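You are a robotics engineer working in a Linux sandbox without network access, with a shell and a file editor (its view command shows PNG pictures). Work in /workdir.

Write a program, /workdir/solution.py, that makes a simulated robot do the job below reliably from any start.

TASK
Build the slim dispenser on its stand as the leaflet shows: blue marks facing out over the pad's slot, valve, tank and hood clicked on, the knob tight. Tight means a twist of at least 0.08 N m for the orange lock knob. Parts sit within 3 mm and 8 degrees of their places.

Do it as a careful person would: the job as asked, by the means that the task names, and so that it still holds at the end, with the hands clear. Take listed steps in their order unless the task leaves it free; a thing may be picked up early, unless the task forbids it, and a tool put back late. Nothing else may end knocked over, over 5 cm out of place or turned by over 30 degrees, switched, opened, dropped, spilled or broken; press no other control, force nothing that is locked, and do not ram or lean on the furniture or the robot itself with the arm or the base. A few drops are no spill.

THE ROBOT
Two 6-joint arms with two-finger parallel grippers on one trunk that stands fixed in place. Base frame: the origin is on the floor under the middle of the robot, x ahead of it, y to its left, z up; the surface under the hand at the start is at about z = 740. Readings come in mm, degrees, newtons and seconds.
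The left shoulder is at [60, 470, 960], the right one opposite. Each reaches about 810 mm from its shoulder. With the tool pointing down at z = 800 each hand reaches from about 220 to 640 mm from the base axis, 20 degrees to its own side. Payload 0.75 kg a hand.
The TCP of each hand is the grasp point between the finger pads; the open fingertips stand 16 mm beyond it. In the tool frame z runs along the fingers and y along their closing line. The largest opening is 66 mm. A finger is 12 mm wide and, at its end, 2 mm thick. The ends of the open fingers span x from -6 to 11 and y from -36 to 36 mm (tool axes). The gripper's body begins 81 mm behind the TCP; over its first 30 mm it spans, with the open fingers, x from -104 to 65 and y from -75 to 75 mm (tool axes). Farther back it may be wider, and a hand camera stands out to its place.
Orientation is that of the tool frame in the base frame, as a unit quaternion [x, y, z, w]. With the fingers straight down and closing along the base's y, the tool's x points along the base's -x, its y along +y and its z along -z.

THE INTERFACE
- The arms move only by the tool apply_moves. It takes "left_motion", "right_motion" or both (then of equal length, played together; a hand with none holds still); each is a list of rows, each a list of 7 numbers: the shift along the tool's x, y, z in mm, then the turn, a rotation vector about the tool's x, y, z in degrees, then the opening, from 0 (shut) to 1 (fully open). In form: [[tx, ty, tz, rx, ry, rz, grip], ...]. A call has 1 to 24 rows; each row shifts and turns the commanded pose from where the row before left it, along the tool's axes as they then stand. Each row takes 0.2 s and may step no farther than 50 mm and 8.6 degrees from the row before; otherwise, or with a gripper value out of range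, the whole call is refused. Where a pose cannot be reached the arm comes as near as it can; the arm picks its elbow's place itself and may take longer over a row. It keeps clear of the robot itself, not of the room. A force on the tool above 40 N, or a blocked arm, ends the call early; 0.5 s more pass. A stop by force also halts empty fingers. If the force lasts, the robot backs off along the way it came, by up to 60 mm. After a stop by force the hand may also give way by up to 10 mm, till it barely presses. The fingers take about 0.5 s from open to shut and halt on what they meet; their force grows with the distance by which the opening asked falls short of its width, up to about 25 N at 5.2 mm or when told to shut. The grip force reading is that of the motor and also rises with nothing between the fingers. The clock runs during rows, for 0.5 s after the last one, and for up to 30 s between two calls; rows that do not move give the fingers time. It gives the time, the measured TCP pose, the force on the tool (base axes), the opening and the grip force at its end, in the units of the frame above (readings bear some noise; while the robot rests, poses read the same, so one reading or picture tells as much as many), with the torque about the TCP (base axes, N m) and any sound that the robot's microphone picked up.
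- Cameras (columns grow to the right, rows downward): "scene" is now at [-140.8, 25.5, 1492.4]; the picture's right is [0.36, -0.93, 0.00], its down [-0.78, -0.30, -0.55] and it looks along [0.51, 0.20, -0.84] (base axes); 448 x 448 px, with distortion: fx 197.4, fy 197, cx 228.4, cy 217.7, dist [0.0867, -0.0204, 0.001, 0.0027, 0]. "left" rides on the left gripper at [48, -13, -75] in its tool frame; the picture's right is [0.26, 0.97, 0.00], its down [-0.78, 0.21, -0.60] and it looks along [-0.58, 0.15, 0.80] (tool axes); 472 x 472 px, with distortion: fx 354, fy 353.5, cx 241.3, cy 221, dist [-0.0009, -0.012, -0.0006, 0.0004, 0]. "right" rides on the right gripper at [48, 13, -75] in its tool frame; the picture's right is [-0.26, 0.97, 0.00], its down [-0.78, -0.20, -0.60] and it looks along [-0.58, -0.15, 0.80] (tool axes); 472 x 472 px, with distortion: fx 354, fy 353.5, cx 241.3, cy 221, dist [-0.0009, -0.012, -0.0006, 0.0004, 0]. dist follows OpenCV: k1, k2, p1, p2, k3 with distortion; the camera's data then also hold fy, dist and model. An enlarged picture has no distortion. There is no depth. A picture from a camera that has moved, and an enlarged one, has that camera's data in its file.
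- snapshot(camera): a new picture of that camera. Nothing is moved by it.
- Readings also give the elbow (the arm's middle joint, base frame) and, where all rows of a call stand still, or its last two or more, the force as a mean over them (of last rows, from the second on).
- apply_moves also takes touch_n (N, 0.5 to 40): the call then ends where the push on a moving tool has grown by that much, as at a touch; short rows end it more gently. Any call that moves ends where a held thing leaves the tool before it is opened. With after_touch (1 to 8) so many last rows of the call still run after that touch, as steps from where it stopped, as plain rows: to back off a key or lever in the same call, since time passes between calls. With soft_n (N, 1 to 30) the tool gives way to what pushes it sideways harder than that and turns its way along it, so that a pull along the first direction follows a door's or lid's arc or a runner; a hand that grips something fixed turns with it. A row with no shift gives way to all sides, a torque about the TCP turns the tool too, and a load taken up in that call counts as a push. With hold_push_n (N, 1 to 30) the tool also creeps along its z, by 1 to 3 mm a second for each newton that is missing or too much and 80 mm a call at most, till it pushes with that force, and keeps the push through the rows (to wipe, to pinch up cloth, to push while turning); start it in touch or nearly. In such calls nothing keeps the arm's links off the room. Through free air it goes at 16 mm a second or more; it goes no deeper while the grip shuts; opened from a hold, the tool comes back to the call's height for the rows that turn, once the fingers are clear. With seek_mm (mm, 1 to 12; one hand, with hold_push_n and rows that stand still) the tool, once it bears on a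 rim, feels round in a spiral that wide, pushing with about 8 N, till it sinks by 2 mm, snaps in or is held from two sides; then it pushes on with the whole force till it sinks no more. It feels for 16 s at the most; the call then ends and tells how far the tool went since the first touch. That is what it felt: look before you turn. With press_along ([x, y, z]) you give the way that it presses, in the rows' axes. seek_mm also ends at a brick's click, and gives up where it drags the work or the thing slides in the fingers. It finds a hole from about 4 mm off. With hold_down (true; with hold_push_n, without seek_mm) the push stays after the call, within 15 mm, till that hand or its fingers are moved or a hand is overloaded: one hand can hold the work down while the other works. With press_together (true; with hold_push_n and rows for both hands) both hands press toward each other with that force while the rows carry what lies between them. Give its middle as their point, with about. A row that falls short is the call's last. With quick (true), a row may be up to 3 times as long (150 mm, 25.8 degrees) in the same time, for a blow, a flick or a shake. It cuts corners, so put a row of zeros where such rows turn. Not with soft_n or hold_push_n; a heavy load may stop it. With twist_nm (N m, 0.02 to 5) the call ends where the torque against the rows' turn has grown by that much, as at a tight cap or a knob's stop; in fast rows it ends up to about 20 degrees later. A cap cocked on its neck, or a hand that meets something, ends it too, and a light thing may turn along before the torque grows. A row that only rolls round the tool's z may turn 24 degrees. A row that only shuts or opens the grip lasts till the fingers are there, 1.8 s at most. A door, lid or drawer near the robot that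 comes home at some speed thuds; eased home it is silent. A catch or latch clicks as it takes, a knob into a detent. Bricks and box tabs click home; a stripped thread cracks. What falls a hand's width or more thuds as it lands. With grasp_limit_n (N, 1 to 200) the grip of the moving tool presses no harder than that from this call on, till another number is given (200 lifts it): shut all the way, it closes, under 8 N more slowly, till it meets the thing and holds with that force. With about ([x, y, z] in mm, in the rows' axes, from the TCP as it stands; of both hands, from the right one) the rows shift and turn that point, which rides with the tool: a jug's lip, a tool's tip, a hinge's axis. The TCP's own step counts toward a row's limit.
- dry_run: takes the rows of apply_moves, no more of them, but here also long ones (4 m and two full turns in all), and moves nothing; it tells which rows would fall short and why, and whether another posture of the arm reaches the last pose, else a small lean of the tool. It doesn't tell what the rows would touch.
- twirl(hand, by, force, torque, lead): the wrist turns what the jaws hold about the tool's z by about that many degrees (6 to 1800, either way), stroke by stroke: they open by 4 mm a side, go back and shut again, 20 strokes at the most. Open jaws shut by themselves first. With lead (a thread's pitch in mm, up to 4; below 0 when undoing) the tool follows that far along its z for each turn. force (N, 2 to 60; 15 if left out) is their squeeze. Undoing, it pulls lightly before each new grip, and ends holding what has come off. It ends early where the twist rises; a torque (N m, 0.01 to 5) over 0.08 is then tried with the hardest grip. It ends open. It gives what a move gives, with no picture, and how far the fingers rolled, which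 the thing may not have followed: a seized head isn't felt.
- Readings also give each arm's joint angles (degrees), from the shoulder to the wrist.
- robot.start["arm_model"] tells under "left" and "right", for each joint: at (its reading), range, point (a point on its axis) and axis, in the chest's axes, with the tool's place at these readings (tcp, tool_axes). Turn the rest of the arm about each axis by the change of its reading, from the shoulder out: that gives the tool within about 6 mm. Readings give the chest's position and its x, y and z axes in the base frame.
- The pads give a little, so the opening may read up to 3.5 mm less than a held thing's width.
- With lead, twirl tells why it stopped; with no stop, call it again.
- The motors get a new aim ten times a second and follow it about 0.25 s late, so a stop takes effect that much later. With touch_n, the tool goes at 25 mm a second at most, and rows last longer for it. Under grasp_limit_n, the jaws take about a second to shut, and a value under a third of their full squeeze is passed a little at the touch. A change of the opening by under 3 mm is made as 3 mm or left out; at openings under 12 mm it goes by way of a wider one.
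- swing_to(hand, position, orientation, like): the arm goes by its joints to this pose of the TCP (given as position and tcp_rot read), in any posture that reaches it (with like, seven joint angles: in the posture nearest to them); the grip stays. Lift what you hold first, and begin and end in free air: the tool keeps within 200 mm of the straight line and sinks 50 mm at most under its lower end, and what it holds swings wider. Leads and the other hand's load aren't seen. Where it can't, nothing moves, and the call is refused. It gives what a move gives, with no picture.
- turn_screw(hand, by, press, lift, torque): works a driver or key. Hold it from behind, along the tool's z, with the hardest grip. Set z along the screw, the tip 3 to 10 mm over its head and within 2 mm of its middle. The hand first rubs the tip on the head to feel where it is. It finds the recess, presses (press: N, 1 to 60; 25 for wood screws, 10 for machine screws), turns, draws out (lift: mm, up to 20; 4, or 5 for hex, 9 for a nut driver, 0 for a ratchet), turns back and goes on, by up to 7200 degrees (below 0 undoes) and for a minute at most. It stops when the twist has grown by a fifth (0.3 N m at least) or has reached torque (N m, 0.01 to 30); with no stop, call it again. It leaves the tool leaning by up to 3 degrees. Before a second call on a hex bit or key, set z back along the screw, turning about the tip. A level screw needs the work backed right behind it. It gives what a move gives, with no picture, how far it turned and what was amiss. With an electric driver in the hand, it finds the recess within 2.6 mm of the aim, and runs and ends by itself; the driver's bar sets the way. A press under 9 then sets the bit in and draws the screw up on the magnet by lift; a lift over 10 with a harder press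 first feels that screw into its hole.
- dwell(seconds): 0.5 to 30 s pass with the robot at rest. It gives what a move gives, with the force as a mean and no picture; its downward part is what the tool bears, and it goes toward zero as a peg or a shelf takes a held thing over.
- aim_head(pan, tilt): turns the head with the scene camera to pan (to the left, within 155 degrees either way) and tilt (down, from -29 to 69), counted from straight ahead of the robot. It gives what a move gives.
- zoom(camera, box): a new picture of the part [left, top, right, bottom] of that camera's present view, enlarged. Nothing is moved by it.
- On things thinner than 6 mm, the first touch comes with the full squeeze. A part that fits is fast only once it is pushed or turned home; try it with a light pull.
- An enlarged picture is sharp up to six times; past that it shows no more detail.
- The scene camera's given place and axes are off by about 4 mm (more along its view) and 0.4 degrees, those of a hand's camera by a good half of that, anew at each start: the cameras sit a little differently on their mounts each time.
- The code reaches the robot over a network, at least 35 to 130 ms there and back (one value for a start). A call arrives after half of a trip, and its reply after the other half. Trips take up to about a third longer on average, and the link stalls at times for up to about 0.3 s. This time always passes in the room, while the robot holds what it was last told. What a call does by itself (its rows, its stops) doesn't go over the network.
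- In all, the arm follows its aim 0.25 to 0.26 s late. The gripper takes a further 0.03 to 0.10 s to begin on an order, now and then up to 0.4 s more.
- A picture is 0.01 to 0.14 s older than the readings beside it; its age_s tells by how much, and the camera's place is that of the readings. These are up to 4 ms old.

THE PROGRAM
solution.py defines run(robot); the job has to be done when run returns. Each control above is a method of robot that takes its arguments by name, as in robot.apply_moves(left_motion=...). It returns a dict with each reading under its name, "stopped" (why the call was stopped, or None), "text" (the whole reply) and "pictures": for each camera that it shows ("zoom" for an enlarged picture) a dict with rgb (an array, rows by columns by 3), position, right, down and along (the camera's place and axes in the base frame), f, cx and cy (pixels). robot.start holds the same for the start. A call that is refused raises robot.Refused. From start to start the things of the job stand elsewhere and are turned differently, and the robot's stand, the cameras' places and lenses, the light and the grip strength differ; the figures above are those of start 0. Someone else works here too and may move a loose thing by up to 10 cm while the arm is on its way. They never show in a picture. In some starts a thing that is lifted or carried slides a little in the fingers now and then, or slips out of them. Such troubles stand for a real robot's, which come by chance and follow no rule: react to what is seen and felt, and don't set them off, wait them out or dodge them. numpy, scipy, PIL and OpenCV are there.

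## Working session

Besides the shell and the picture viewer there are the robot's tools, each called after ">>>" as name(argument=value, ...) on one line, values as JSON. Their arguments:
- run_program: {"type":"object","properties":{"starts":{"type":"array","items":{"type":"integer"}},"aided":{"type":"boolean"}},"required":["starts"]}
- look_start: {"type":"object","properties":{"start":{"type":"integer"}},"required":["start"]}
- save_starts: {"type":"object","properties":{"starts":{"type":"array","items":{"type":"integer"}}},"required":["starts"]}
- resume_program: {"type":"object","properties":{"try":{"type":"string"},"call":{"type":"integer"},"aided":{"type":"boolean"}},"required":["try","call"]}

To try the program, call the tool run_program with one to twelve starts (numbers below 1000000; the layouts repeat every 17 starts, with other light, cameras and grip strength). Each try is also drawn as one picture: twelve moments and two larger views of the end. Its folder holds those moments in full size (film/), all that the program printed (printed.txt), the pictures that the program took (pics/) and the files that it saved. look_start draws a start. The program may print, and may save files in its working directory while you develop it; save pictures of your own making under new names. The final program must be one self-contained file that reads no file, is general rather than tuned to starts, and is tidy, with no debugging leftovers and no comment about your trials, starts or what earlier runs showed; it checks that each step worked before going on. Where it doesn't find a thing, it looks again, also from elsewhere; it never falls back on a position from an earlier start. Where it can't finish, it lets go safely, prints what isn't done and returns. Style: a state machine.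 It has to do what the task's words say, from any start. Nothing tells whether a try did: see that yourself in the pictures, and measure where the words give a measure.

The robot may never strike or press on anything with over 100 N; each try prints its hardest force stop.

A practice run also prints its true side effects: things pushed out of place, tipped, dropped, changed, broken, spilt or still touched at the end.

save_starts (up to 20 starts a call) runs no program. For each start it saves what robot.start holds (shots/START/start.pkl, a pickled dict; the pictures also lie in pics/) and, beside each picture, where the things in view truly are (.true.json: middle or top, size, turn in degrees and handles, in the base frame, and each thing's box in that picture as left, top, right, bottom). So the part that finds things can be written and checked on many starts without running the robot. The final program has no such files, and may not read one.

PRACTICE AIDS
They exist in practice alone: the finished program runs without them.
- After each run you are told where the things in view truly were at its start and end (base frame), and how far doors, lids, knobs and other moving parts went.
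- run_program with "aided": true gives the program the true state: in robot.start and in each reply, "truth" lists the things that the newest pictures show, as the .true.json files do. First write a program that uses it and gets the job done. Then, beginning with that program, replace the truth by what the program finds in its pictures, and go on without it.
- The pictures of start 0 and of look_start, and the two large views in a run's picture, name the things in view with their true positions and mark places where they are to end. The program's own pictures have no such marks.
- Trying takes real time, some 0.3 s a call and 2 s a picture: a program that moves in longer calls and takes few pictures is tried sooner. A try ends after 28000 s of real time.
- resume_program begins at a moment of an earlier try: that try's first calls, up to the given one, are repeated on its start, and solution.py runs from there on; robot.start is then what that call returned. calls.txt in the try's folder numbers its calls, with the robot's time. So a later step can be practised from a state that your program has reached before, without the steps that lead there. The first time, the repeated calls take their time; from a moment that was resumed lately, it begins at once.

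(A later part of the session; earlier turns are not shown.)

```bash
cd /workdir && cat src/e_arm.py src/f_belief.py src/g_hand.py
```

```text
# --------------------------------------------------------------------------- moving an arm

STIFFNESS = np.array([1.5, 3.8, 3.2, 0.5, 1.0, 0.3])        # N m per degree
JITTER = np.diag([0.45, 0.45, 0.45, 0.2, 0.2, 0.2]) ** 2    # the error that each move brings anew


class Setback(Exception):
    """A step did not work out; the state machine decides how to go on."""


def nudged(T, twist):
    return pose(T[:3, 3] + twist[:3], turn(twist[3:]) @ T[:3, :3])


def twist_between(A, B):
    return np.r_[B[:3, 3] - A[:3, 3], turn_of(B @ inv(A))]


def line(A, B, mm=35.0, degrees=7.0):
    far, turned = gap(A, B)
    n = int(max(1, np.ceil(far / mm), np.ceil(turned / degrees)))
    return [blend(A, B, (i + 1) / n) for i in range(n)]


class Link:
    """The robot with its newest reading."""

    def __init__(self, robot):
        self.robot, self.reading = robot, robot.start

    def call(self, control, **arguments):
        self.reading = getattr(self.robot, control)(**arguments)
        return self.reading

    def snapshot(self, camera):
        return self.robot.snapshot(camera=camera)['pictures'][camera]

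    def zoom(self, camera, box):
        return self.robot.zoom(camera=camera, box=[int(round(v)) for v in box])['pictures']['zoom']


class Arm:
    """Moves one arm in terms of its readings. Each joint trails its aim by a steady sag and by the slack of its
    friction, on the side that it last came from; both are learnt as it goes, while the tool touches nothing."""

    def __init__(self, link, side):
        self.link, self.side = link, side
        self.chain = Chain(link.robot.start['arm_model'][side], chest_of(link.robot.start))
        self.aim, self.solved = self.read, (None, None)
        self.sag, self.scale, self.ways = np.zeros(6), np.ones(6), np.zeros(6)
        self.cover = np.diag(np.r_[np.full(6, 0.4), np.full(6, 0.2)] ** 2)
        self.grip, self.touching = min(self.width / WIDEST, 1.0), False

    def reading(self, name):
        return np.array(self.link.reading[self.side + '_' + name], float)

    @property
    def read(self):
        return tool_of(self.link.reading, self.side)

    @property
    def width(self):
        return float(self.reading('grip_width'))

    @property
    def force(self):
        return self.reading('wrist_force')

    @property
    def q(self):
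        if self.solved[0] is not self.link.reading:
            q = self.chain.solve(self.read)
            self.solved = self.link.reading, self.reading('joint angles')[TURNING] if q is None else q
        return self.solved[1]

    def friction(self, q):
        """Degrees by which each moving joint usually trails its aim; the shoulder's share grows with its load."""
        wrist = apply(self.chain.tool(q), self.chain.wrist) - self.chain.shoulder
        return np.array([0.26, 0.1 + 0.0015 * np.hypot(wrist[0], wrist[1]), 0.42, 0.15, 0.1, 0.15])

    def lead(self, q, ways):
        return self.sag + self.scale * self.friction(q) * ways

    def aim_for(self, q, lead):
        return nudged(self.chain.tool(q), self.chain.jacobian(q) @ lead)

    def learn(self, moved):
        J = self.chain.jacobian(self.q)
        slopes = np.c_[J, J * self.friction(self.q) * self.ways]
        self.cover += np.diag(np.r_[np.full(6, min(0.035 + 0.012 * moved, 0.4)), np.full(6, 0.01)] ** 2)
        gain = self.cover @ slopes.T @ np.linalg.inv(slopes @ self.cover @ slopes.T + JITTER)
        step = gain @ (twist_between(self.read, self.aim) - J @ self.lead(self.q, self.ways))
        self.sag, self.scale = self.sag + step[:6], np.clip(self.scale + step[6:], 0.5, 1.8)
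        self.cover -= gain @ slopes @ self.cover

    def send(self, aims, **options):
        """Plays the poses as rows. Returns why the robot ended early, or None."""
        poses = []
        for T in aims:
            poses += line(poses[-1] if poses else self.aim, T, 49.0, 8.5)
        for first in range(0, len(poses), 24):
            rows = []
            for T in poses[first:first + 24]:
                step = inv(self.aim) @ T
                rows.append([*map(float, step[:3, 3]), *map(float, turn_of(step)), float(self.grip)])
                self.aim = T
            reply = self.link.call('apply_moves', **{self.side + '_motion': rows}, **options)
            trouble = reply['stopped'] or next((l for l in reply['text'].split('\n') if 'out of reach' in l), None)
            if trouble:
                self.aim, self.sag, self.ways = self.read, np.zeros(6), np.zeros(6)
                self.cover[:6, :6] += np.eye(6) * 0.5 ** 2
                return trouble
        return None

    def follow(self, postures, **options):
        """Takes the joints through the postures."""
        start = last = self.q
        aims = []
        for q in postures:
            self.ways = np.where(np.abs(q - last) > 0.005, np.sign(q - last), self.ways)
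            aims.append(self.aim_for(q, self.lead(q, self.ways)))
            last = q
        trouble = self.send(aims, **options)
        if not trouble and not self.touching:
            self.learn(np.abs(self.q - start)[:3].sum() + 0.2 * np.abs(self.q - start)[3:].sum())
        return trouble

    def creep(self, point, step, mm):
        """Moves a point of the tool by a small step. The aim is only shifted, as that is far more exact than turning
        it; the shift is the one that works out best once each joint has taken up its slack."""
        J, band = self.chain.jacobian(self.q), self.scale * self.friction(self.q)
        effect = (lever(self.read[:3, :3] @ point) @ J)[:3] * np.array([[1], [1], [0.4]])
        doubt = (0.12 * band) ** 2 * (effect ** 2).sum(0)
        grid = np.array(list(product(np.linspace(-1, 1, 13), repeat=3)))
        best = step
        for reach in (24, 8, 2.5, 0.8, 0.2):
            shifts = best + reach * grid
            taut = self.ways + shifts @ np.linalg.inv(J)[:, :3].T / band
            ways = np.clip(taut, -1, 1)
            miss = ((taut - ways) * band) @ effect.T - step * (1, 1, 0.4)
            chosen = np.argmin((miss ** 2).sum(1) + (ways - self.ways) ** 2 @ doubt + 1e-3 * (shifts ** 2).sum(1))
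            best = shifts[chosen]
        self.ways = ways[chosen]
        rows = int(np.linalg.norm(step) / mm) + 1
        return self.send([pose(best * (i + 1) / rows) @ self.aim for i in range(rows)])

    def push(self, force, rows=4):
        """Builds up a force (N, base frame) where the tool is, by giving each joint the deflection that it takes."""
        torque = np.degrees(self.chain.jacobian(self.q)[:3].T @ force) / 1000
        self.ways, self.touching = np.clip(torque / (0.3 * STIFFNESS * self.friction(self.q)), -1, 1), True
        aim = self.aim_for(self.q, self.lead(self.q, self.ways) + torque / STIFFNESS)
        return self.send([blend(self.aim, aim, (i + 1) / rows) for i in range(rows)])

    def sweep(self, q_from, q_to, mm=35.0):
        """Postures along the straight way in joint space, a row apart."""
        probe = [self.chain.tool(q_from + s * (q_to - q_from)) for s in np.linspace(0, 1, 9)]
        steps = np.array([gap(a, b) for a, b in zip(probe, probe[1:])]).max(0) * 8
        n = int(max(1, np.ceil(steps[0] / mm), np.ceil(steps[1] / 7.0)))
        return list(np.linspace(q_from, q_to, n + 1)[1:])

    def set_opening(self, mm, **options):
        self.grip = float(np.clip(mm / WIDEST, 0, 1))
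        return self.send([self.aim], **options)


# --------------------------------------------------------------------------- what is known, and how well

def lever(arm):
    """Carries a shift and turn over to a point that lies `arm` away."""
    M = np.eye(6)
    M[:3, 3:] = np.radians(np.cross(arm, np.eye(3)))
    return M


def spread(mm, degrees):
    return np.diag(np.r_[np.ones(3) * mm, np.ones(3) * degrees] ** 2)


class Belief:
    """One Kalman filter over the errors of all frames: cameras, joints, tools and things."""

    def __init__(self):
        self.frames, self.cover = [], np.zeros((0, 0))

    def enrol(self, frame, cover):
        self.frames.append(frame)
        self.cover = np.pad(self.cover, (0, 6))
        self.cover[-6:, -6:] = cover
        return slice(len(self.cover) - 6, len(self.cover))

    def slopes(self, frame, pivot):
        """How a frame shifts and turns at the pivot with each of the errors."""
        J = np.zeros((6, len(self.cover)))
        while isinstance(frame, Frame):
            J[:, frame.slot] = frame.slopes(pivot)
            frame = frame.parent
        return J

    def between(self, frame, other, pivot):
        J = self.slopes(frame, pivot) - self.slopes(other, pivot)
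        return J, J @ self.cover @ J.T

    def absorb(self, frame, view, shape, fit):
        """Takes in a fit of the shape that belongs to the frame."""
        middle = apply(fit.pose, shape.middle)
        ray, depth = unit(middle - view.eye), np.linalg.norm(middle - view.eye)
        floor = spread(0.15, np.degrees(0.15 / shape.radius))
        floor[:3, :3] += np.outer(ray, ray) * (0.12 * depth / shape.radius) ** 2
        damping = np.linalg.inv(np.eye(6) + fit.weight @ floor)
        weight, pull = damping @ fit.weight, damping @ fit.pull
        J, cover = self.between(frame, view.frame, middle)
        gain = self.cover @ J.T @ np.linalg.inv(np.eye(6) + weight @ cover)
        seen, done = inv(view.camera) @ fit.pose, np.zeros(len(self.cover))
        for _ in range(3):
            step = gain @ (weight @ (change(shape, frame.pose, view.camera @ seen) + J @ done) + pull) - done
            for each in self.frames:
                each.correct(step[each.slot])
            done += step
        self.cover -= gain @ weight @ J @ self.cover
        self.cover = (self.cover + self.cover.T) / 2


class Frame:
    """A pose relative to a parent (None: the base frame) whose error the belief tracks, in its own axes."""

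    def __init__(self, belief, local, parent, cover):
        self.belief, self.local, self.parent = belief, local, parent
        self.slot = belief.enrol(self, cover)

    @property
    def pose(self):
        return self.local if self.parent is None else self.parent.pose @ self.local

    def slopes(self, pivot):
        T = self.pose
        return lever(pivot - T[:3, 3]) @ np.kron(np.eye(2), T[:3, :3])

    def correct(self, step):
        self.local = self.local @ pose(step[:3], turn(step[3:]))

    def loosen(self, cover, pivot):
        """Adds doubt, given in the base frame's axes about the pivot."""
        own = np.linalg.inv(self.slopes(pivot))
        self.belief.cover[self.slot, self.slot] += own @ cover @ own.T

    def fade(self, share):
        self.belief.cover[self.slot] *= share
        self.belief.cover[:, self.slot] *= share

    def hang_on(self, parent):
        """Makes the frame go along with another parent from now on."""
        T, belief = self.pose, self.belief
        rows = np.linalg.solve(self.slopes(T[:3, 3]), belief.between(self, parent, T[:3, 3])[0])
        belief.cover[self.slot] = rows @ belief.cover
        belief.cover[:, self.slot] = belief.cover @ rows.T
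        self.parent, self.local = parent, T if parent is None else inv(parent.pose) @ T


class Joints(Frame):
    """The tool as the joint readings place it, once each joint's own offset is added."""

    def __init__(self, belief, arm):
        super().__init__(belief, None, None, np.diag([1.0, 1.0, 1.5, 2.5, 2.5, 2.5]) ** 2)
        self.arm, self.offsets, self.known = arm, np.zeros(6), (None, None)

    @property
    def pose(self):
        q = self.arm.q + self.offsets
        if not np.array_equal(q, self.known[0]):
            self.known = q, self.arm.chain.tool(q)
        return self.known[1]

    def slopes(self, pivot):
        return lever(pivot - self.pose[:3, 3]) @ self.arm.chain.jacobian(self.arm.q + self.offsets)

    def correct(self, step):
        self.offsets = self.offsets + step


class Thing(Frame):
    def __init__(self, belief, name, kind):
        super().__init__(belief, np.eye(4), None, np.zeros((6, 6)))
        self.name, self.kind, self.shape, self.found = name, kind, kind.shape, False

    @property
    def middle(self):
        return apply(self.pose, self.shape.middle)

    @property
    def corners(self):
        low, high = self.shape.low, self.shape.high
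        return apply(self.pose, [(x, y, z) for x in (low[0], high[0]) for y in (low[1], high[1]) for z in (low[2], high[2])])

    def put(self, T, cover, parent=None):
        """Forgets what was known and starts anew from this pose."""
        self.parent, self.local, self.found = parent, T if parent is None else inv(parent.pose) @ T, True
        self.fade(0.0)
        self.loosen(cover, self.middle)


# --------------------------------------------------------------------------- a hand with its camera

FLEX = spread(1.8, 0.6)                 # what the joints' offsets leave unexplained
BODY_SHAPE = Shape([moved(block(*solid.half[:2], -solid.half[2], solid.half[2], 'dark'), solid.placed) for solid in BODY])
LIMB_SHAPE = Shape([block(35, 35, -20, 325, 'dark')])


class Hand:
    """One arm in terms of where its tool truly is."""

    def __init__(self, link, belief, side):
        self.link, self.side, self.arm = link, side, Arm(link, side)
        self.chain = self.arm.chain
        self.joints = Joints(belief, self.arm)
        self.tool = Frame(belief, np.eye(4), self.joints, FLEX)
        picture = link.robot.start['pictures'][side]
        self.camera = Frame(belief, inv(self.arm.read) @ camera_of(picture), self.tool, spread(2.4, 0.25))
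        self.lens = Lens(link, side, picture, self.camera)
        self.low, self.high = (self.chain.limits + (5, -5)).T
        self.low[[2, 4]] = 20, 14
        self.held, self.drifted_at = None, self.arm.read
        self.home = self.chain.solve(leaning(self.chain.shoulder + (230, 0, 75), 0, 0))

    @property
    def pose(self):
        return self.tool.pose

    @property
    def q(self):
        return self.arm.q + self.joints.offsets

    @property
    def width(self):
        return round(self.arm.width, 1)

    def posture(self, T):
        """True joint angles for a true pose, or None where the arm cannot take it."""
        q = self.chain.solve(T @ inv(self.tool.local))
        if q is None or not ((self.low < q - self.joints.offsets) & (q - self.joints.offsets < self.high)).all():
            return None
        return q

    def strain(self, T):
        """How awkward a pose is for the arm, from 0 to infinity."""
        q = self.posture(T)
        if q is None:
            return np.inf
        near = np.maximum(self.low + (10, 15, 50, 70, 25, 25) - q, q - self.high + (10, 10, 25, 70, 12, 25))
        return float((np.maximum(near / (10, 10, 20, 40, 15, 20), 0) ** 2).sum())

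    def at(self, q):
        return self.chain.tool(q) @ self.tool.local

    def skeleton(self, q):
        """Shoulder, elbow and wrist."""
        moves = self.chain.links(q)
        return np.array([apply(moves[i], self.chain.points[i]) for i in (1, 2, 4)])

    def spheres(self, q):
        """Centres and radii of balls that enclose the arm and its gripper."""
        shoulder, elbow, wrist = self.skeleton(q)
        gripper = apply(self.at(q), [(0, 40, -100), (0, -40, -100), (-65, 0, -120), (35, 0, -100), (0, 0, -45), (0, 0, -5)])
        centres = np.r_[np.linspace(shoulder, elbow, 6), np.linspace(elbow, wrist, 7)[1:], gripper]
        return centres, np.r_[np.full(12, 45.0), 52, 52, 58, 48, 55, 38]

    def blockers(self, own_view):
        fingers = [(finger_shape(self.width), self.pose)]
        if own_view:
            return fingers
        joints = self.skeleton(self.q)
        limbs = [(LIMB_SHAPE, pose(a, align(UP, b - a))) for a, b in zip(joints, joints[1:])]
        return fingers + [(BODY_SHAPE, self.pose)] + limbs

    def drift(self):
        """Lets go of what was known about the flex, by as much as the arm has moved."""
        mm, degrees = gap(self.drifted_at, self.arm.read)
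        if mm + degrees > 0.3:
            kept = np.exp(-(mm / 200 + degrees / 40) ** 2 / 2 - 0.002 - mm / 3000)
            self.tool.fade(kept)
            self.tool.belief.cover[self.tool.slot, self.tool.slot] += (1 - kept ** 2) * FLEX
            self.tool.local, self.drifted_at = blend(np.eye(4), self.tool.local, kept), self.arm.read

    def as_read(self, T):
        q = self.chain.solve(T @ inv(self.tool.local))
        if q is None:
            raise Setback('a pose lies out of reach')
        return q - self.joints.offsets

    def checked(self, trouble):
        if self.held and self.arm.width < self.held.width - 5:
            raise Setback('the %s slipped out' % self.held.part.name)
        if trouble:
            raise Setback('the %s arm was stopped: %s' % (self.side, trouble))

    def glide(self, T, mm=12.0):
        """A straight move."""
        self.checked(self.arm.follow([self.as_read(P) for P in line(self.pose, T, mm, mm / 3)]))

    def creep(self, T, point=TIP, mm=4.0):
        """A short move that brings a point of the tool to where the pose has it."""
        self.checked(self.arm.creep(point, -self.miss(T, point), mm))

    def miss(self, T, point=TIP):
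        """From where a pose has a point of the tool to where it is."""
        return apply(self.pose, point) - apply(T, point)

    def swing(self, route):
        """A move through the postures of a route."""
        stops = [self.arm.q] + [q - self.joints.offsets for q in route]
        self.checked(self.arm.follow([q for a, b in zip(stops, stops[1:]) for q in self.arm.sweep(a, b, 22.0 if self.held else 35.0)]))


class Lens:
    """Takes enlarged pictures of given places."""

    def __init__(self, link, name, picture, frame):
        self.link, self.name, self.frame = link, name, frame
        self.f, self.centre, self.size = picture['f'], np.array([picture['cx'], picture['cy']]), len(picture['rgb'])

    def pixels(self, points):
        local = apply(inv(self.frame.pose), points)
        return self.centre + self.f * local[..., :2] / np.maximum(local[..., 2:], 1.0)

    def covers(self, point):
        return bool((np.abs(self.pixels(point) - self.size / 2) < self.size / 2).all())

    def view(self, points=None, margin=0.0):
        """A picture of the points with so many mm round them; of everything where none are given."""
        low, high = np.zeros(2), np.full(2, self.size)
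        if points is not None:
            uv = self.pixels(points)
            extra = self.f * margin / np.linalg.norm(points - self.frame.pose[:3, 3], axis=1).min()
            low, high = np.clip(uv.min(0) - extra, 0, self.size), np.clip(uv.max(0) + extra, 0, self.size)
        half = max((high - low).max(), self.size / 6) / 2
        middle = np.clip((low + high) / 2, half, self.size - half)
        return View(self.link.zoom(self.name, [*(middle - half), *(middle + half)]), self.frame)
```

```bash
cd /workdir && cat src/h_world.py src/i_plan.py
```

```text
# --------------------------------------------------------------------------- the bench as the robot knows it

SEEN = 0.45                             # a fit with this score confirms a thing where it was expected
FOUND = 0.55                            # and with this one a thing that was searched for


class World:
    def __init__(self, robot):
        self.link, self.belief = Link(robot), Belief()
        self.hands = [Hand(self.link, self.belief, side) for side in ('left', 'right')]
        kinds = dict(FIXTURES, **PARTS, neighbour=NEIGHBOUR)
        self.things = {name: Thing(self.belief, name, kind) for name, kind in kinds.items()}
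        self.stand = self.things['stand']
        self.head = self.outline = None

    def other(self, hand):
        return self.hands[hand is self.hands[0]]

    def known(self, without=()):
        return [thing for thing in self.things.values() if thing.found and thing not in without]

    def blockers(self, lens_frame, without=()):
        return [(thing.shape, thing.pose) for thing in self.known(without)] + [
            blocker for hand in self.hands for blocker in hand.blockers(lens_frame is hand.camera)]

    # ----------------------------------------------------------------------- looking

    def match(self, view, frame, shape, blockers, doubt):
        """The best fit of a shape near to where its frame is believed to be."""
        T, middle = frame.pose, apply(frame.pose, shape.middle)
        cover = 2 * self.belief.between(frame, view.frame, middle)[1] + doubt
        reach, depth = 3 * np.sqrt(np.linalg.eigvalsh(cover[:3, :3])[-1]), np.linalg.norm(middle - view.eye)
        fits = [Fit(view, shape, T, cover, T, blockers, (12, 8, 6, 4, 2, 2))]
        for _, ray in slide(view, shape, T, reach, blockers, 2):
            start = pose(view.eye + ray * depth - middle) @ T
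            if np.linalg.norm(np.cross(ray, apply(fits[0].pose, shape.middle) - view.eye)) * view.f / depth > 3:
                fits.append(Fit(view, shape, start, cover, T, blockers, (9, 6, 4, 3, 2, 2)))
        return max(fits, key=lambda fit: fit.likeness * min(1.0, 0.7 + fit.share_seen))

    def observe(self, view, thing):
        """Measures a thing in a view. True where it shows, False where it is missing, None where one can't tell."""
        blockers = self.blockers(view.frame, [thing])
        trace = Trace(view, thing.shape, thing.pose, blockers)
        if trace.share_seen < 0.15 or len(trace.points) < 15:
            return None
        fit = self.match(view, thing, thing.shape, blockers, spread(0.5, 0.5))
        if fit.likeness < SEEN:
            return False if trace.share_seen > 0.5 else None
        self.belief.absorb(thing, view, thing.shape, fit)
        return True

    def look(self, lens, things, focus=None):
        """Takes a picture of the things, or of the points in focus, and measures each of them in it."""
        for hand in self.hands:
            hand.drift()
        doubt = max(np.linalg.eigvalsh(self.belief.between(t, lens.frame, t.middle)[1][:3, :3])[-1] for t in things)
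        view = lens.view(np.concatenate([t.corners for t in things]) if focus is None else focus, 4 + 2.5 * np.sqrt(doubt))
        return [self.observe(view, thing) for thing in things]

    def gauge(self, hand):
        """Finds how the hand's camera sits, from where the fingers show in it."""
        for width in (24, 60):
            hand.arm.set_opening(width)
            shape = finger_shape(hand.width)
            view = hand.lens.view(apply(hand.pose, shape.points[shape.points[:, 2] > -22]), 8)
            fit = self.match(view, hand.tool, shape, (), spread(0.5, 0.5))
            if fit.likeness > SEEN:
                self.belief.absorb(hand.tool, view, shape, fit)

    # ----------------------------------------------------------------------- finding things

    def panorama(self, pan=6):
        """A sharp picture of the whole bench from the head."""
        if self.head is None:
            self.link.call('aim_head', pan=pan, tilt=48)
            picture = self.link.snapshot('scene')
            frame = Frame(self.belief, camera_of(picture), None, np.diag([3, 3, 6, 0.35, 0.35, 0.35]) ** 2)
            self.head = Lens(self.link, 'scene', picture, frame)
        side = self.head.size // 5 + 1
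        corners = [np.array([u, v]) * side + self.head.size // 2 for v in (-1, 0) for u in (-1.5, -0.5, 0.5)]
        return View(joined([self.link.zoom('scene', [*c, *(c + side)]) for c in corners]), self.head.frame)

    def on_bench(self, place, margin=0.0):
        """Whether a place lies over this work place's part of the bench."""
        inside = cv2.pointPolygonTest(self.outline, (float(place[0]), float(place[1])), True) > margin
        if not self.stand.found:
            return inside and np.hypot(place[0], place[1]) < 900
        x, y, _ = apply(inv(self.stand.pose), place)
        return inside and x < 330 - margin and y < 440 - margin

    def vacant(self, place):
        return self.on_bench(place) and self.room(np.array([place]), np.zeros(1), floor=False)[0] > 0

    def adopt(self, view, thing, fit, shape=None):
        """Starts a thing anew from a fit that a search gave."""
        if fit is None or merit(fit) < FOUND:
            return False
        thing.put(fit.pose, lying_cover(20.0, 15.0))
        self.belief.absorb(thing, view, shape or thing.shape, fit)
        return True

    def seek(self, view, thing, kind=None):
        """Searches a view for a thing on the table, in its usual rest first."""
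        kind, blockers = kind or thing.kind, self.blockers(view.frame, [thing])
        fits = hunt(view, kind, kind.rests[:kind.usual], self.vacant, blockers)[:1]
        if not fits or merit(fits[0]) < 0.7:
            fits += hunt(view, kind, kind.rests[kind.usual:], self.vacant, blockers)[:1]
        return self.adopt(view, thing, max(fits, key=merit, default=None), kind.shape)

    def seek_fixtures(self, view):
        if not self.stand.found:
            self.outline = table_outline(view)
            if not self.seek(view, self.stand):
                return
            self.things['neighbour'].put(self.stand.pose, spread(0, 0), self.stand)
        leaflet = self.things['leaflet']
        if not leaflet.found:
            starts = [self.stand.pose @ shift(200) @ spin(z=yaw) for yaw in range(-15, 16, 5)]
            fit = best_placed(view, leaflet.shape, starts, 130, self.blockers(view.frame), (20, 12, 7, 4, 2))
            if fit and fit.score > 0.3:
                leaflet.put(fit.pose, spread(0, 0), self.stand)
        for name, stored in STORED.items():
            fixture = self.things[name]
            if not fixture.found and self.seek(view, fixture, loaded(name)):
                for part, T in stored.items():
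                    self.things[part].put(fixture.pose @ T, spread(0.5, 1.0), fixture)

    def search(self, view, names):
        """Checks these parts in a view and searches it for those that are not where they were."""
        self.seek_fixtures(view)
        parts = sorted((self.things[name] for name in names), key=lambda part: -part.shape.radius)
        for part in parts:
            part.found = part.found and self.observe(view, part) is not False
        for part in parts:
            if self.stand.found and not part.found:
                self.seek(view, part)

    # ----------------------------------------------------------------------- keeping clear

    def room(self, points, needs, without=(), floor=True):
        """The least room that the points have to spare, and the thing that leaves them so little."""
        least, nearest = (points[:, 2] - TABLE - needs).min() if floor else np.inf, None
        for thing in self.known(without):
            T = thing.pose
            near = np.linalg.norm(points - thing.middle, axis=1) - needs < thing.shape.radius + min(least, 40) + 5
            for solid in thing.kind.solids if near.any() else ():
                spare = (solid.distance(T, points[near]) - needs[near]).min()
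                if spare < least:
                    least, nearest = spare, thing
        return min(least, 40.0), nearest

    def clearance(self, hand, q, width, without=(), load=None, other_at=None):
        """Room to spare round an arm in a posture, with a load given as its kind and its pose in the tool's frame."""
        T = hand.at(q)
        points, needs = gripper_points(width)
        centres, radii = hand.spheres(q)
        points, needs = np.r_[apply(T, points), centres[5:12]], np.r_[needs, radii[5:12]]
        if load:
            points, needs = np.r_[points, apply(T @ load[1], load[0].surface)], np.r_[needs, np.zeros(len(load[0].surface))]
        spare, nearest = self.room(points, needs, without)
        other = self.other(hand)
        far_centres, far_radii = other.spheres(other.q if other_at is None else other_at)
        apart = (np.linalg.norm(centres[:, None] - far_centres, axis=2) - radii[:, None] - far_radii).min() - 15
        base = points[:-7 if load is None else None] - hand.chain.shoulder
        own = np.hypot(np.hypot(base[:, 0], base[:, 1]), np.maximum(base[:, 2], 0)).min() - 125
        return (spare, nearest) if spare < min(apart, own) else (min(apart, own), None)

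    def route(self, hand, goal):
        """Postures that lead to the goal with room to spare, by the shortest of the ways tried."""
        start, held = hand.q, hand.held and hand.held.part
        without, load = [held], held and (held.kind, held.local)
        ends = [(hand.at(q)[:3, 3], self.clearance(hand, q, hand.width, without, load)[0]) for q in (start, goal)]

        def passable(a, b):
            shares = np.linspace(0, 1, 2 * len(hand.arm.sweep(a, b, 50.0)) + 1)[1:]
            for share in sorted(shares, key=lambda s: s * 7 % 1):
                q = a + share * (b - a)
                wanted = min([18.0] + [spare - 1.5 + 0.15 * np.linalg.norm(hand.at(q)[:3, 3] - at) for at, spare in ends])
                if self.clearance(hand, q, hand.width, without, load)[0] < wanted:
                    return False
            return True

        def over(q):
            T = hand.at(q)
            inward = unit((hand.chain.shoulder - T[:3, 3]) * (1, 1, 0))
            lifted = [hand.posture(pose(inward * back + UP * up) @ T) for up in (40, 90, 150, 230, 300) for back in (0, 0.4 * up, up)]
            return [q] + [p for p in lifted if p is not None]

        def length(postures):
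            return sum(np.abs((b - a) * (1, 1.5, 1, 0.2, 0.3, 0.1)).sum() for a, b in zip(postures, postures[1:]))

        ways = [[start, a, *via, b, goal] for a in over(start) for b in over(goal) for via in ([], [hand.home])]
        legs = {}
        for way in sorted(ways, key=length):
            pairs = [(a, b) for a, b in zip(way, way[1:]) if a is not b]
            for a, b in sorted(pairs, key=lambda pair: (legs.get((id(pair[0]), id(pair[1])), True), length(pair))):
                if (id(a), id(b)) not in legs:
                    legs[id(a), id(b)] = passable(a, b)
                if not legs[id(a), id(b)]:
                    break
            else:
                return [b for _, b in pairs]
        raise Setback('no clear way for the %s arm' % hand.side)

    def travel(self, hand, T):
        goal = hand.posture(T)
        if goal is None:
            raise Setback('a pose lies out of reach')
        hand.swing(self.route(hand, goal))

    def park(self, hand):
        if np.abs(hand.q - hand.home).max() > 8:
            hand.swing(self.route(hand, hand.home))


# --------------------------------------------------------------------------- choosing hands, grips and places

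STANDOFF = 80.0                         # how far back from a grip the hand takes its first look
HOLDS = dict(                           # the width between the fingers, and from where to where along the part's z
    nozzle=(24, 29, 40), pump=(28, 13, 36), valve=(22, 8, 19), tank=(56, 112, 142), pad=(46.8, 42, 63),
    strainer=(40.6, 26, 37), hood=(56, 4, 24), knob=(26.6, 0.5, 14))
ENTRY = dict(                           # how far above its seat a part first meets something
    nozzle=29, pump=8, valve=8, tank=64, pad=16, strainer=26, hood=20, knob=10)


class Grip:
    """The tool's pose in a part's frame."""

    def __init__(self, T, width, cost, family):
        self.pose, self.width, self.cost, self.family = T, width, cost, family
        self.opening = min(width + 18, WIDEST)


def grips(part, T):
    """The grips that are worth trying on a part at the pose T."""
    width, low, high = HOLDS[part.name]
    upright = abs(T[2, 2]) > 0.99
    if part.kind.turns:
        azimuths = (0, 180)
    else:
        azimuths = heading(-T[2]) + np.arange(0, 360, 15 if upright else 180)
    for lean in (0, 15, -15, 25, -25, 35, -35, 45, -45, 55, -55, 70, -70, 90, -90, 110, -110, 135, -135, 155, -155, 180):
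        sine, cosine = np.sin(np.radians(lean)), np.cos(np.radians(lean))
        z = (low + high) / 2 - max((high - low) / 2 - 1.3 - 5 * abs(sine), 0) * np.clip(2 * cosine, -1, 1)
        cost = (min(abs(lean - 25), abs(lean + 25) + 20) / 30) ** 2
        for azimuth in azimuths:
            yield Grip(spin(z=azimuth) @ leaning((2 * sine, 0, z), 0, lean), width, cost, (lean, azimuth if part.kind.turns else 0))


class Move:
    """A part is taken by a hand with a grip and brought to a pose, given in the stand's frame."""

    def __init__(self, cost, part, hand, grip, goal, seats):
        self.cost, self.part, self.hand, self.grip, self.goal, self.seats = cost, part, hand, grip, goal, seats
        self.start = part.pose


class Planner:
    """Finds the next move for one part."""

    def __init__(self, world, part, without=()):
        self.world, self.part, self.without = world, part, [part, *without]
        self.seatings = {}

    def tightness(self, hand, T, opening):
        """The price of coming to a pose along the tool's z with the fingers open."""
        spares = []
        for back in (0, 10, 30, 55, STANDOFF):
            q = hand.posture(backed(T, back))
            spares.append(-1 if q is None else self.world.clearance(hand, q, opening, self.without, None, self.world.other(hand).home)[0])
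            if spares[-1] < 0:
                return np.inf
        return 2 * (max(8 - min(spares[1:]), 0) / 8) ** 2

    def picks(self, T):
        """Hands and grips that reach the part at the pose T, each with its price before looking at the room."""
        for grip in grips(self.part, T):
            tool = T @ grip.pose
            if tool[2, 2] < -0.5 and abs(tool[2, 1]) < 0.45:
                for hand in self.world.hands:
                    cost = grip.cost + hand.strain(tool)
                    if cost < np.inf:
                        yield cost + hand.strain(backed(tool, STANDOFF)), hand, grip

    def delivery(self, hand, grip, goals, entry):
        """The cheapest of the goals for a part in this grip, as its price and its pose."""
        options = []
        for goal in goals:
            tool = goal @ grip.pose
            cost = hand.strain(tool)
            if cost < np.inf:
                options.append((cost + hand.strain(raised(tool, entry + 20)), goal))
        return cheapest(options, lambda goal: self.tightness(hand, goal @ grip.pose, min(grip.width + 10, WIDEST)))

    def seating(self, hand, grip):
        """The price of seating the part from this grip, and the tool's pose for it."""
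        if (hand, grip.family) not in self.seatings:
            seat = self.world.stand.pose @ self.part.kind.seat
            goals = [seat @ spin(z=yaw) for yaw in self.part.kind.turns or range(0, 360, 15)]
            cost, goal = self.delivery(hand, grip, goals, ENTRY[self.part.name])
            self.seatings[hand, grip.family] = cost, None if goal is None else goal @ grip.pose
        return self.seatings[hand, grip.family]

    def direct(self, T):
        """The cheapest move that takes the part from the pose T straight to its seat."""
        options = [(cost + self.seating(hand, grip)[0], (hand, grip)) for cost, hand, grip in self.picks(T)]
        cost, best = cheapest(options, lambda option: self.tightness(option[0], T @ option[1].pose, option[1].opening))
        if best is None:
            return None
        goal = inv(self.world.stand.pose) @ self.seating(*best)[1] @ inv(best[1].pose)
        return Move(cost, self.part, *best, goal, True)


def cheapest(options, surcharge):
    """The best of the pairs of price and option, once a costly surcharge is added to those that could still win."""
    best = np.inf, None
    for cost, option in sorted(options, key=lambda pair: pair[0]):
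        if cost >= best[0] - 0.1:
            break
        best = min(best, (cost + surcharge(option), option), key=lambda pair: pair[0])
    return best


def vantage(world, hand, points, across=np.zeros(3), without=(), leans=(30, 45, 58)):
    """A pose from which the hand's camera sees the points, as far as can be at right angles to `across`."""
    centre, mount = points.mean(0), hand.camera.local
    sight = unit(mount[:3, 2] - 0.33 * mount[:3, 1])
    blockers = [(thing.shape, thing.pose) for thing in world.known(without)] + world.other(hand).blockers(False)
    options = []
    for azimuth in heading(centre - hand.chain.shoulder) + np.arange(-90, 91, 15):
        for lean in leans:
            for distance in (170, 230, 300, 380):
                T = leaning((0, 0, 0), azimuth, lean)
                way = T[:3, :3] @ sight
                T[:3, 3] = centre - way * distance - T[:3, :3] @ mount[:3, 3]
                options.append((hand.strain(T) + distance / 200 + 2 * (way @ across) ** 2 + way[2] ** 2, T))

    def surcharge(T):
        if world.clearance(hand, hand.posture(T), WIDEST)[0] < 20:
            return np.inf
        return 8 * blocked(apply(T, mount[:3, 3]), points, blockers).mean()

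    return cheapest(options, surcharge)
```

```bash
cd /workdir && cat src/k_build.py hook.py mk.sh x1.py lg.sh vs.py t6.py
```

```text
# --------------------------------------------------------------------------- the job

SUPPORT = dict(nozzle='stand', pump='nozzle', valve='pump', tank='stand', pad='stand', strainer='tank', hood='tank', knob='hood')
CLICKS = ('valve', 'tank', 'hood')


class Builder:
    """The state machine. Each state is a method that returns the next one."""

    def __init__(self, robot):
        self.world = World(robot)
        self.todo = list(PARTS)
        self.move = None

    @property
    def hand(self):
        return self.move.hand

    @property
    def part(self):
        return self.move.part

    def run(self):
        state = self.wake
        while state:
            state = state()

    def wake(self):
        for hand in self.world.hands:
            self.world.gauge(hand)
        return self.survey

    def survey(self):
        world = self.world
        for hand in world.hands:
            world.park(hand)
        if not self.todo:
            return None
        world.search(world.panorama(), self.todo)
        return self.plan

    def plan(self):
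        part = self.world.things[self.todo[0]]
        self.move = Planner(self.world, part).direct(part.pose)
        return self.approach

    def near(self, point, reach):
        return [thing for thing in self.world.known([self.part]) if thing.name not in ('leaflet', 'neighbour')
                and np.linalg.norm(thing.middle - point) < reach + thing.shape.radius]

    def gripping(self):
        """The tool's pose for the planned grip, as the part lies now."""
        return self.part.pose @ self.move.grip.pose

    def approach(self):
        world, hand, part = self.world, self.hand, self.part
        hand.arm.set_opening(self.move.grip.opening)
        world.travel(hand, backed(self.gripping(), STANDOFF))
        if not world.look(hand.lens, [part] + self.near(part.middle, 50), part.corners)[0]:
            raise Setback('the %s is not where it was' % part.name)
        return self.grasp

    def grasp(self):
        world, hand, part, grip = self.world, self.hand, self.part, self.move.grip
        for back in (35, 14, 3):
            T = backed(self.gripping(), back)
            hand.glide(T) if gap(hand.pose, T)[1] > 1.5 or back > 20 else hand.creep(T)
            if not world.look(hand.lens, [part])[0]:
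                raise Setback('the %s is not where it was' % part.name)
        for _ in range(3):
            hand.creep(self.gripping())
            if np.linalg.norm(hand.miss(self.gripping())) < 1.2:
                break
        hand.arm.touching = True
        hand.arm.set_opening(0)
        if abs(hand.width - grip.width + 1.5) > 4:
            raise Setback('the fingers missed the %s' % part.name)
        hand.drift()
        part.hang_on(hand.tool)
        part.loosen(spread(1.0, 2.0), apply(hand.pose, TIP))
        hand.held = Held(part, hand.width)
        world.look(hand.lens, [part])
        return self.lift

    def lift(self):
        hand = self.hand
        hand.glide(raised(hand.pose, 35), 7)
        hand.arm.touching = False
        self.part.loosen(spread(0.7, 1.5), apply(hand.pose, TIP))
        self.world.look(hand.lens, [self.part])
        return self.carry

    def placing(self, height=0.0):
        """The tool's pose that holds the part so high over its goal."""
        goal = self.world.stand.pose @ self.move.goal
        if self.move.seats:
            support = self.world.things[SUPPORT[self.part.name]]
            if support is not self.world.stand:
                goal = pose(apply(support.pose @ inv(support.kind.seat), self.move.goal[:3, 3]) - goal[:3, 3]) @ goal
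        return raised(goal, height) @ inv(self.part.local)

    def carry(self):
        world, hand, part = self.world, self.hand, self.part
        world.travel(hand, self.placing(ENTRY[part.name] + 35))
        part.loosen(spread(0.5, 1.0), apply(hand.pose, TIP))
        self.watch([hand])
        watcher = world.other(hand)
        joint = self.joint()
        _, T = vantage(world, watcher, joint, unit(joint.mean(0) - hand.camera.pose[:3, 3]), [part])
        if T is not None:
            world.travel(watcher, T)
        return self.insert

    def joint(self):
        """Points round the place where the part meets what it goes on."""
        low, high = self.part.shape.low, self.part.shape.high
        top = min(high[2], 20) + min(ENTRY[self.part.name], 30)
        corners = [(x, y, z) for x in (low[0], high[0]) for y in (low[1], high[1]) for z in (top / 2, top)]
        return apply(self.world.stand.pose @ self.move.goal, corners)

    def watch(self, hands):
        world, part = self.world, self.part
        support = world.things[SUPPORT[part.name]]
        things = [part, world.stand] + [support] * (support is not world.stand)
        for hand in hands:
            if hand.lens.covers(part.middle):
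                world.look(hand.lens, things, np.r_[part.corners, support.corners])

    def insert(self):
        world, hand, part = self.world, self.hand, self.part
        self.watch(world.hands)
        entry, foot = ENTRY[part.name], part.local[:3, 3]
        hand.glide(self.placing(entry + 17), 6)
        for height in (entry + 9, entry + 4):
            self.watch(world.hands)
            hand.creep(self.placing(height), foot)
        self.watch(world.hands)
        for _ in range(4):
            miss = hand.miss(self.placing(entry), foot)
            if np.hypot(miss[0], miss[1]) < 0.7:
                break
            hand.creep(self.placing(entry + max(miss[2] - 1, 2)), foot)
        hand.arm.touching, owed = True, 0.0
        while owed < 5 and (height := hand.miss(self.placing(), foot)[2]) > -1.5:
            step = min(6.0, height + 3)
            if height > entry - 2:
                hand.creep(self.placing(height - step), foot)
            else:
                hand.creep(raised(hand.pose, -step), foot)
            owed = max(owed + step - (height - hand.miss(self.placing(), foot)[2]), 0)
        self.watch(world.hands)
        for force in (10, 20, 30) if part.name in CLICKS else (6,):
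            hand.checked(hand.arm.push(-UP * force))
            self.watch(world.hands)
        hand.checked(hand.arm.push(-UP * 1))
        return self.release

    def release(self):
        world, hand, part = self.world, self.hand, self.part
        hand.held = None
        part.hang_on(world.stand)
        hand.arm.set_opening(min(self.move.grip.width + 12, WIDEST))
        part.loosen(spread(1.5, 2.0), part.middle)
        hand.glide(backed(hand.pose, 60))
        hand.arm.touching = False
        self.watch(world.hands)
        self.todo.pop(0)
        return self.survey


class Held:
    def __init__(self, part, width):
        self.part, self.width = part, width


def run(robot):
    Builder(robot).run()


# ---- development hook
import time as _time, os as _os, traceback as _tb
from PIL import Image as _Image
np.set_printoptions(suppress=True, precision=1, linewidth=200)
_LOG = open('log.txt', 'w'); _N = [0]; _B = [None]; _SH = []
def log(*a):
    print(*a, file=_LOG, flush=True)
def _rel(th):
    w = _B[0].world
    if th.kind.seat is None or not w.stand.found: return ''
    E = inv(w.stand.pose @ th.kind.seat) @ th.pose
    s = f' seat{E[:3,3]} {turn_of(E)}' if np.linalg.norm(E[:3, 3]) < 100 else f' at{th.middle}'
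    if isinstance(th.parent, Frame) and any(th.parent is h.tool for h in w.hands) and _B[0].move:
        G = th.local @ _B[0].move.grip.pose
        s += f' inhand{apply(G, TIP) - TIP} {turn_of(G)}'
    return s
_match = World.match
def _m(self, view, frame, shape, blockers, doubt):
    T0 = frame.pose; fit = _match(self, view, frame, shape, blockers, doubt)
    view.items = getattr(view, 'items', []) + [(shape, fit.pose, blockers, fit.likeness)]
    view.note = f'{getattr(frame, "name", "fingers")} s={fit.likeness:.2f} p={fit.paint:.2f} v={fit.share_seen:.2f} d={change(shape, T0, fit.pose)}'
    if not hasattr(frame, 'name'): log('     ', view.note)
    return fit
World.match = _m
_obs = World.observe
def _o(self, view, th):
    view.note = th.name; r = _obs(self, view, th); log('     ', getattr(view, 'n', ''), r, view.note, _rel(th)); return r
World.observe = _o
def _flush():
    while _SH:
        view = _SH.pop(0); sc = 1.0 if view.size[0] < 600 else 0.7
        im = cv2.resize(np.clip(255 * (view.rgb / 255.) ** 0.75, 0, 255).astype(np.uint8), None, fx=sc, fy=sc)
        for uv, score in getattr(view, 'dots', []):
            for u, v in (uv + .5) * sc - .5: cv2.circle(im, (int(u * 16), int(v * 16)), 9, (0, 255, 0) if score > SEEN else (255, 0, 255), -1, cv2.LINE_AA, 4)
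        if view.who != 'scene': im = np.ascontiguousarray(im[::-1, ::-1])
        cv2.putText(im, f'{view.n} {view.who[0]} {view.state}', (4, 16), 0, .55, (255, 255, 0), 1, cv2.LINE_AA)
        _Image.fromarray(im).save(f'v{view.n:03d}.jpg', quality=88)
_m2 = World.match
def _m3(self, view, frame, shape, blockers, doubt):
    fit = _m2(self, view, frame, shape, blockers, doubt)
    view.dots = getattr(view, 'dots', []) + [(Trace(view, shape, fit.pose, blockers, 5.0).uv, fit.likeness)]
    return fit
World.match = _m3
_adopt = World.adopt
def _ad(self, view, thing, fit, *a):
    if fit: view.dots = getattr(view, 'dots', []) + [(Trace(view, thing.shape, fit.pose, (), 5.0).uv, merit(fit) - FOUND + SEEN)]
    r = _adopt(self, view, thing, fit, *a); log('      seek', thing.name, r, fit and (round(merit(fit), 2), apply(fit.pose, thing.shape.middle), fit.pose[:3, 2])); return r
World.adopt = _ad
def _tag(view, who):
    _flush(); _N[0] += 1; view.n, view.who, view.state = _N[0], who, _B[0].now; _SH.append(view); return view
_view = Lens.view
Lens.view = lambda self, *a, **k: _tag(_view(self, *a, **k), self.name)
_pano = World.panorama
World.panorama = lambda self, *a, **k: _tag(_pano(self, *a, **k), 'scene')
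_call = Link.call; _C = [0]
def _c(self, control, **k):
    r = _call(self, control, **k); _C[0] += 1
    side = 'left' if 'left_motion' in k else 'right' if 'right_motion' in k else None
    if side:
        arm = next(h.arm for h in _B[0].world.hands if h.side == side)
        snd = [l for l in r['text'].split('\n') if l.startswith(('sound', 'heard')) or 'click' in l or 'thud' in l or 'crack' in l]
        log(f"  t{r['t']:.0f} {side[0]}{len(k[side + '_motion'])} at{arm.read[:3,3]} lag{twist_between(arm.read, arm.aim)} F{arm.force} w{arm.width}", {a: b for a, b in k.items() if 'motion' not in a} or '', r['stopped'] or '', *snd)
    return r
Link.call = _c
def _wrap(name):
    f = getattr(Builder, name)
    def g(self):
        self.now = name; m = self.move
        log(name.upper(), *((m.part.name, m.hand.side, m.grip.family, round(m.cost, 1), 'seat' if m.seats else f'aside{m.goal[:3,3]}') if m and name == 'approach' else ()), f'cpu{_time.process_time():.0f}')
        try: return f(self)
        except Setback as e: log('SETBACK', e); raise
    g.__name__ = name
    setattr(Builder, name, g)
for _n in [n for n in 'wake survey scout plan approach grasp lift carry align insert click screw set_down release verify press recover finish'.split() if hasattr(Builder, n)]: _wrap(_n)
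def run(robot):
    b = _B[0] = Builder(robot); b.now = ''
    try: main(b)
    except Exception as e: log(_tb.format_exc()); print('EXC', repr(e)[:200])
    _flush()
def main(b): b.run()
#!/bin/bash
# mk.sh [extra files]: builds solution.py with the development hook
cat src/*.py hook.py "$@" > solution.py && python -m py_compile solution.py
def main(b):
    b.todo=['nozzle','pump','valve','tank','pad','strainer','hood','knob']
    st=b.wake
    while st and not (st==b.plan and b.todo[0]=='tank'): st=st()
#!/bin/bash
# lg.sh [run] from to : part of the newest log between two patterns
r=$(ls -d runs/${R}* | tail -1)
awk "/$1/{f=1} f{print} f&&/${2:-ZZZ}/&&n++>=${3:-0}{exit}" $r/log.txt | grep -v "${X:-ZZZZ}" | sed 's/  */ /g; s/\[ /[/g' | cut -c1-${W:-170}
"""vs.py [run] n n n-m ... : sheet of overlay pictures"""
import sys,glob,numpy as np
from PIL import Image
a=sys.argv[1:]; run=sorted(glob.glob('runs/*'))[-1]; cols=4; size=None
if not a[0].replace('-','').isdigit() or a[0].startswith('0'): run=sorted(glob.glob('runs/'+a.pop(0)+'*'))[-1]
ns=[]
for x in a:
    if x.startswith('c'): cols=int(x[1:])
    elif x.startswith('s'): size=int(x[1:])
    else: ns+=list(range(int(x.split('-')[0]),int(x.split('-')[-1])+1))
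ims=[Image.open(f'{run}/v{n:03d}.jpg') for n in ns]
size=size or (400 if len(ims)>4 else 472 if len(ims)>1 else max(ims[0].size))
for i in ims: i.thumbnail((size,size))
cols=min(cols,len(ims)); h=max(i.size[1] for i in ims); W=Image.new('RGB',(size*cols,h*((len(ims)+cols-1)//cols)))
for k,i in enumerate(ims): W.paste(i,(k%cols*size,k//cols*h))
W.save('/tmp/a.png')
exec(open('t4.py').read().split('for s in map')[0])
def fake(s):
    w=World(FR(R[17+s%17])); tr=truth(s)
    for h in w.hands: h.arm.solved=(w.link.reading,h.home)
    for k,T in tr.items(): w.things[k].put(T,spread(1,1))
    w.things['neighbour'].put(w.stand.pose,spread(0,0),w.stand)
    x,y=w.stand.pose[:2,3]; w.outline=np.float32([(x-230,y-345),(x+330,y-345),(x+330,y+800),(x-230,y+800)])
    return w
def show(m):
    if m is None: return 'NONE'
    T=m.start@m.grip.pose
    return f'{m.hand.side[0]}{m.grip.family[0]}:{m.cost:.1f}'
if __name__=='__main__':
  for s in range(17):
    w=fake(s); t=time.time(); out=[]
    for k in PARTS:
        p=w.things[k]; pl=Planner(w,p); m=pl.direct(p.pose); out.append(k[:4]+' '+show(m))
        p.put(w.stand.pose@p.kind.seat,spread(1,1))
    print(s,f'{time.time()-t:.0f}s',*out,sep=' | ')
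```

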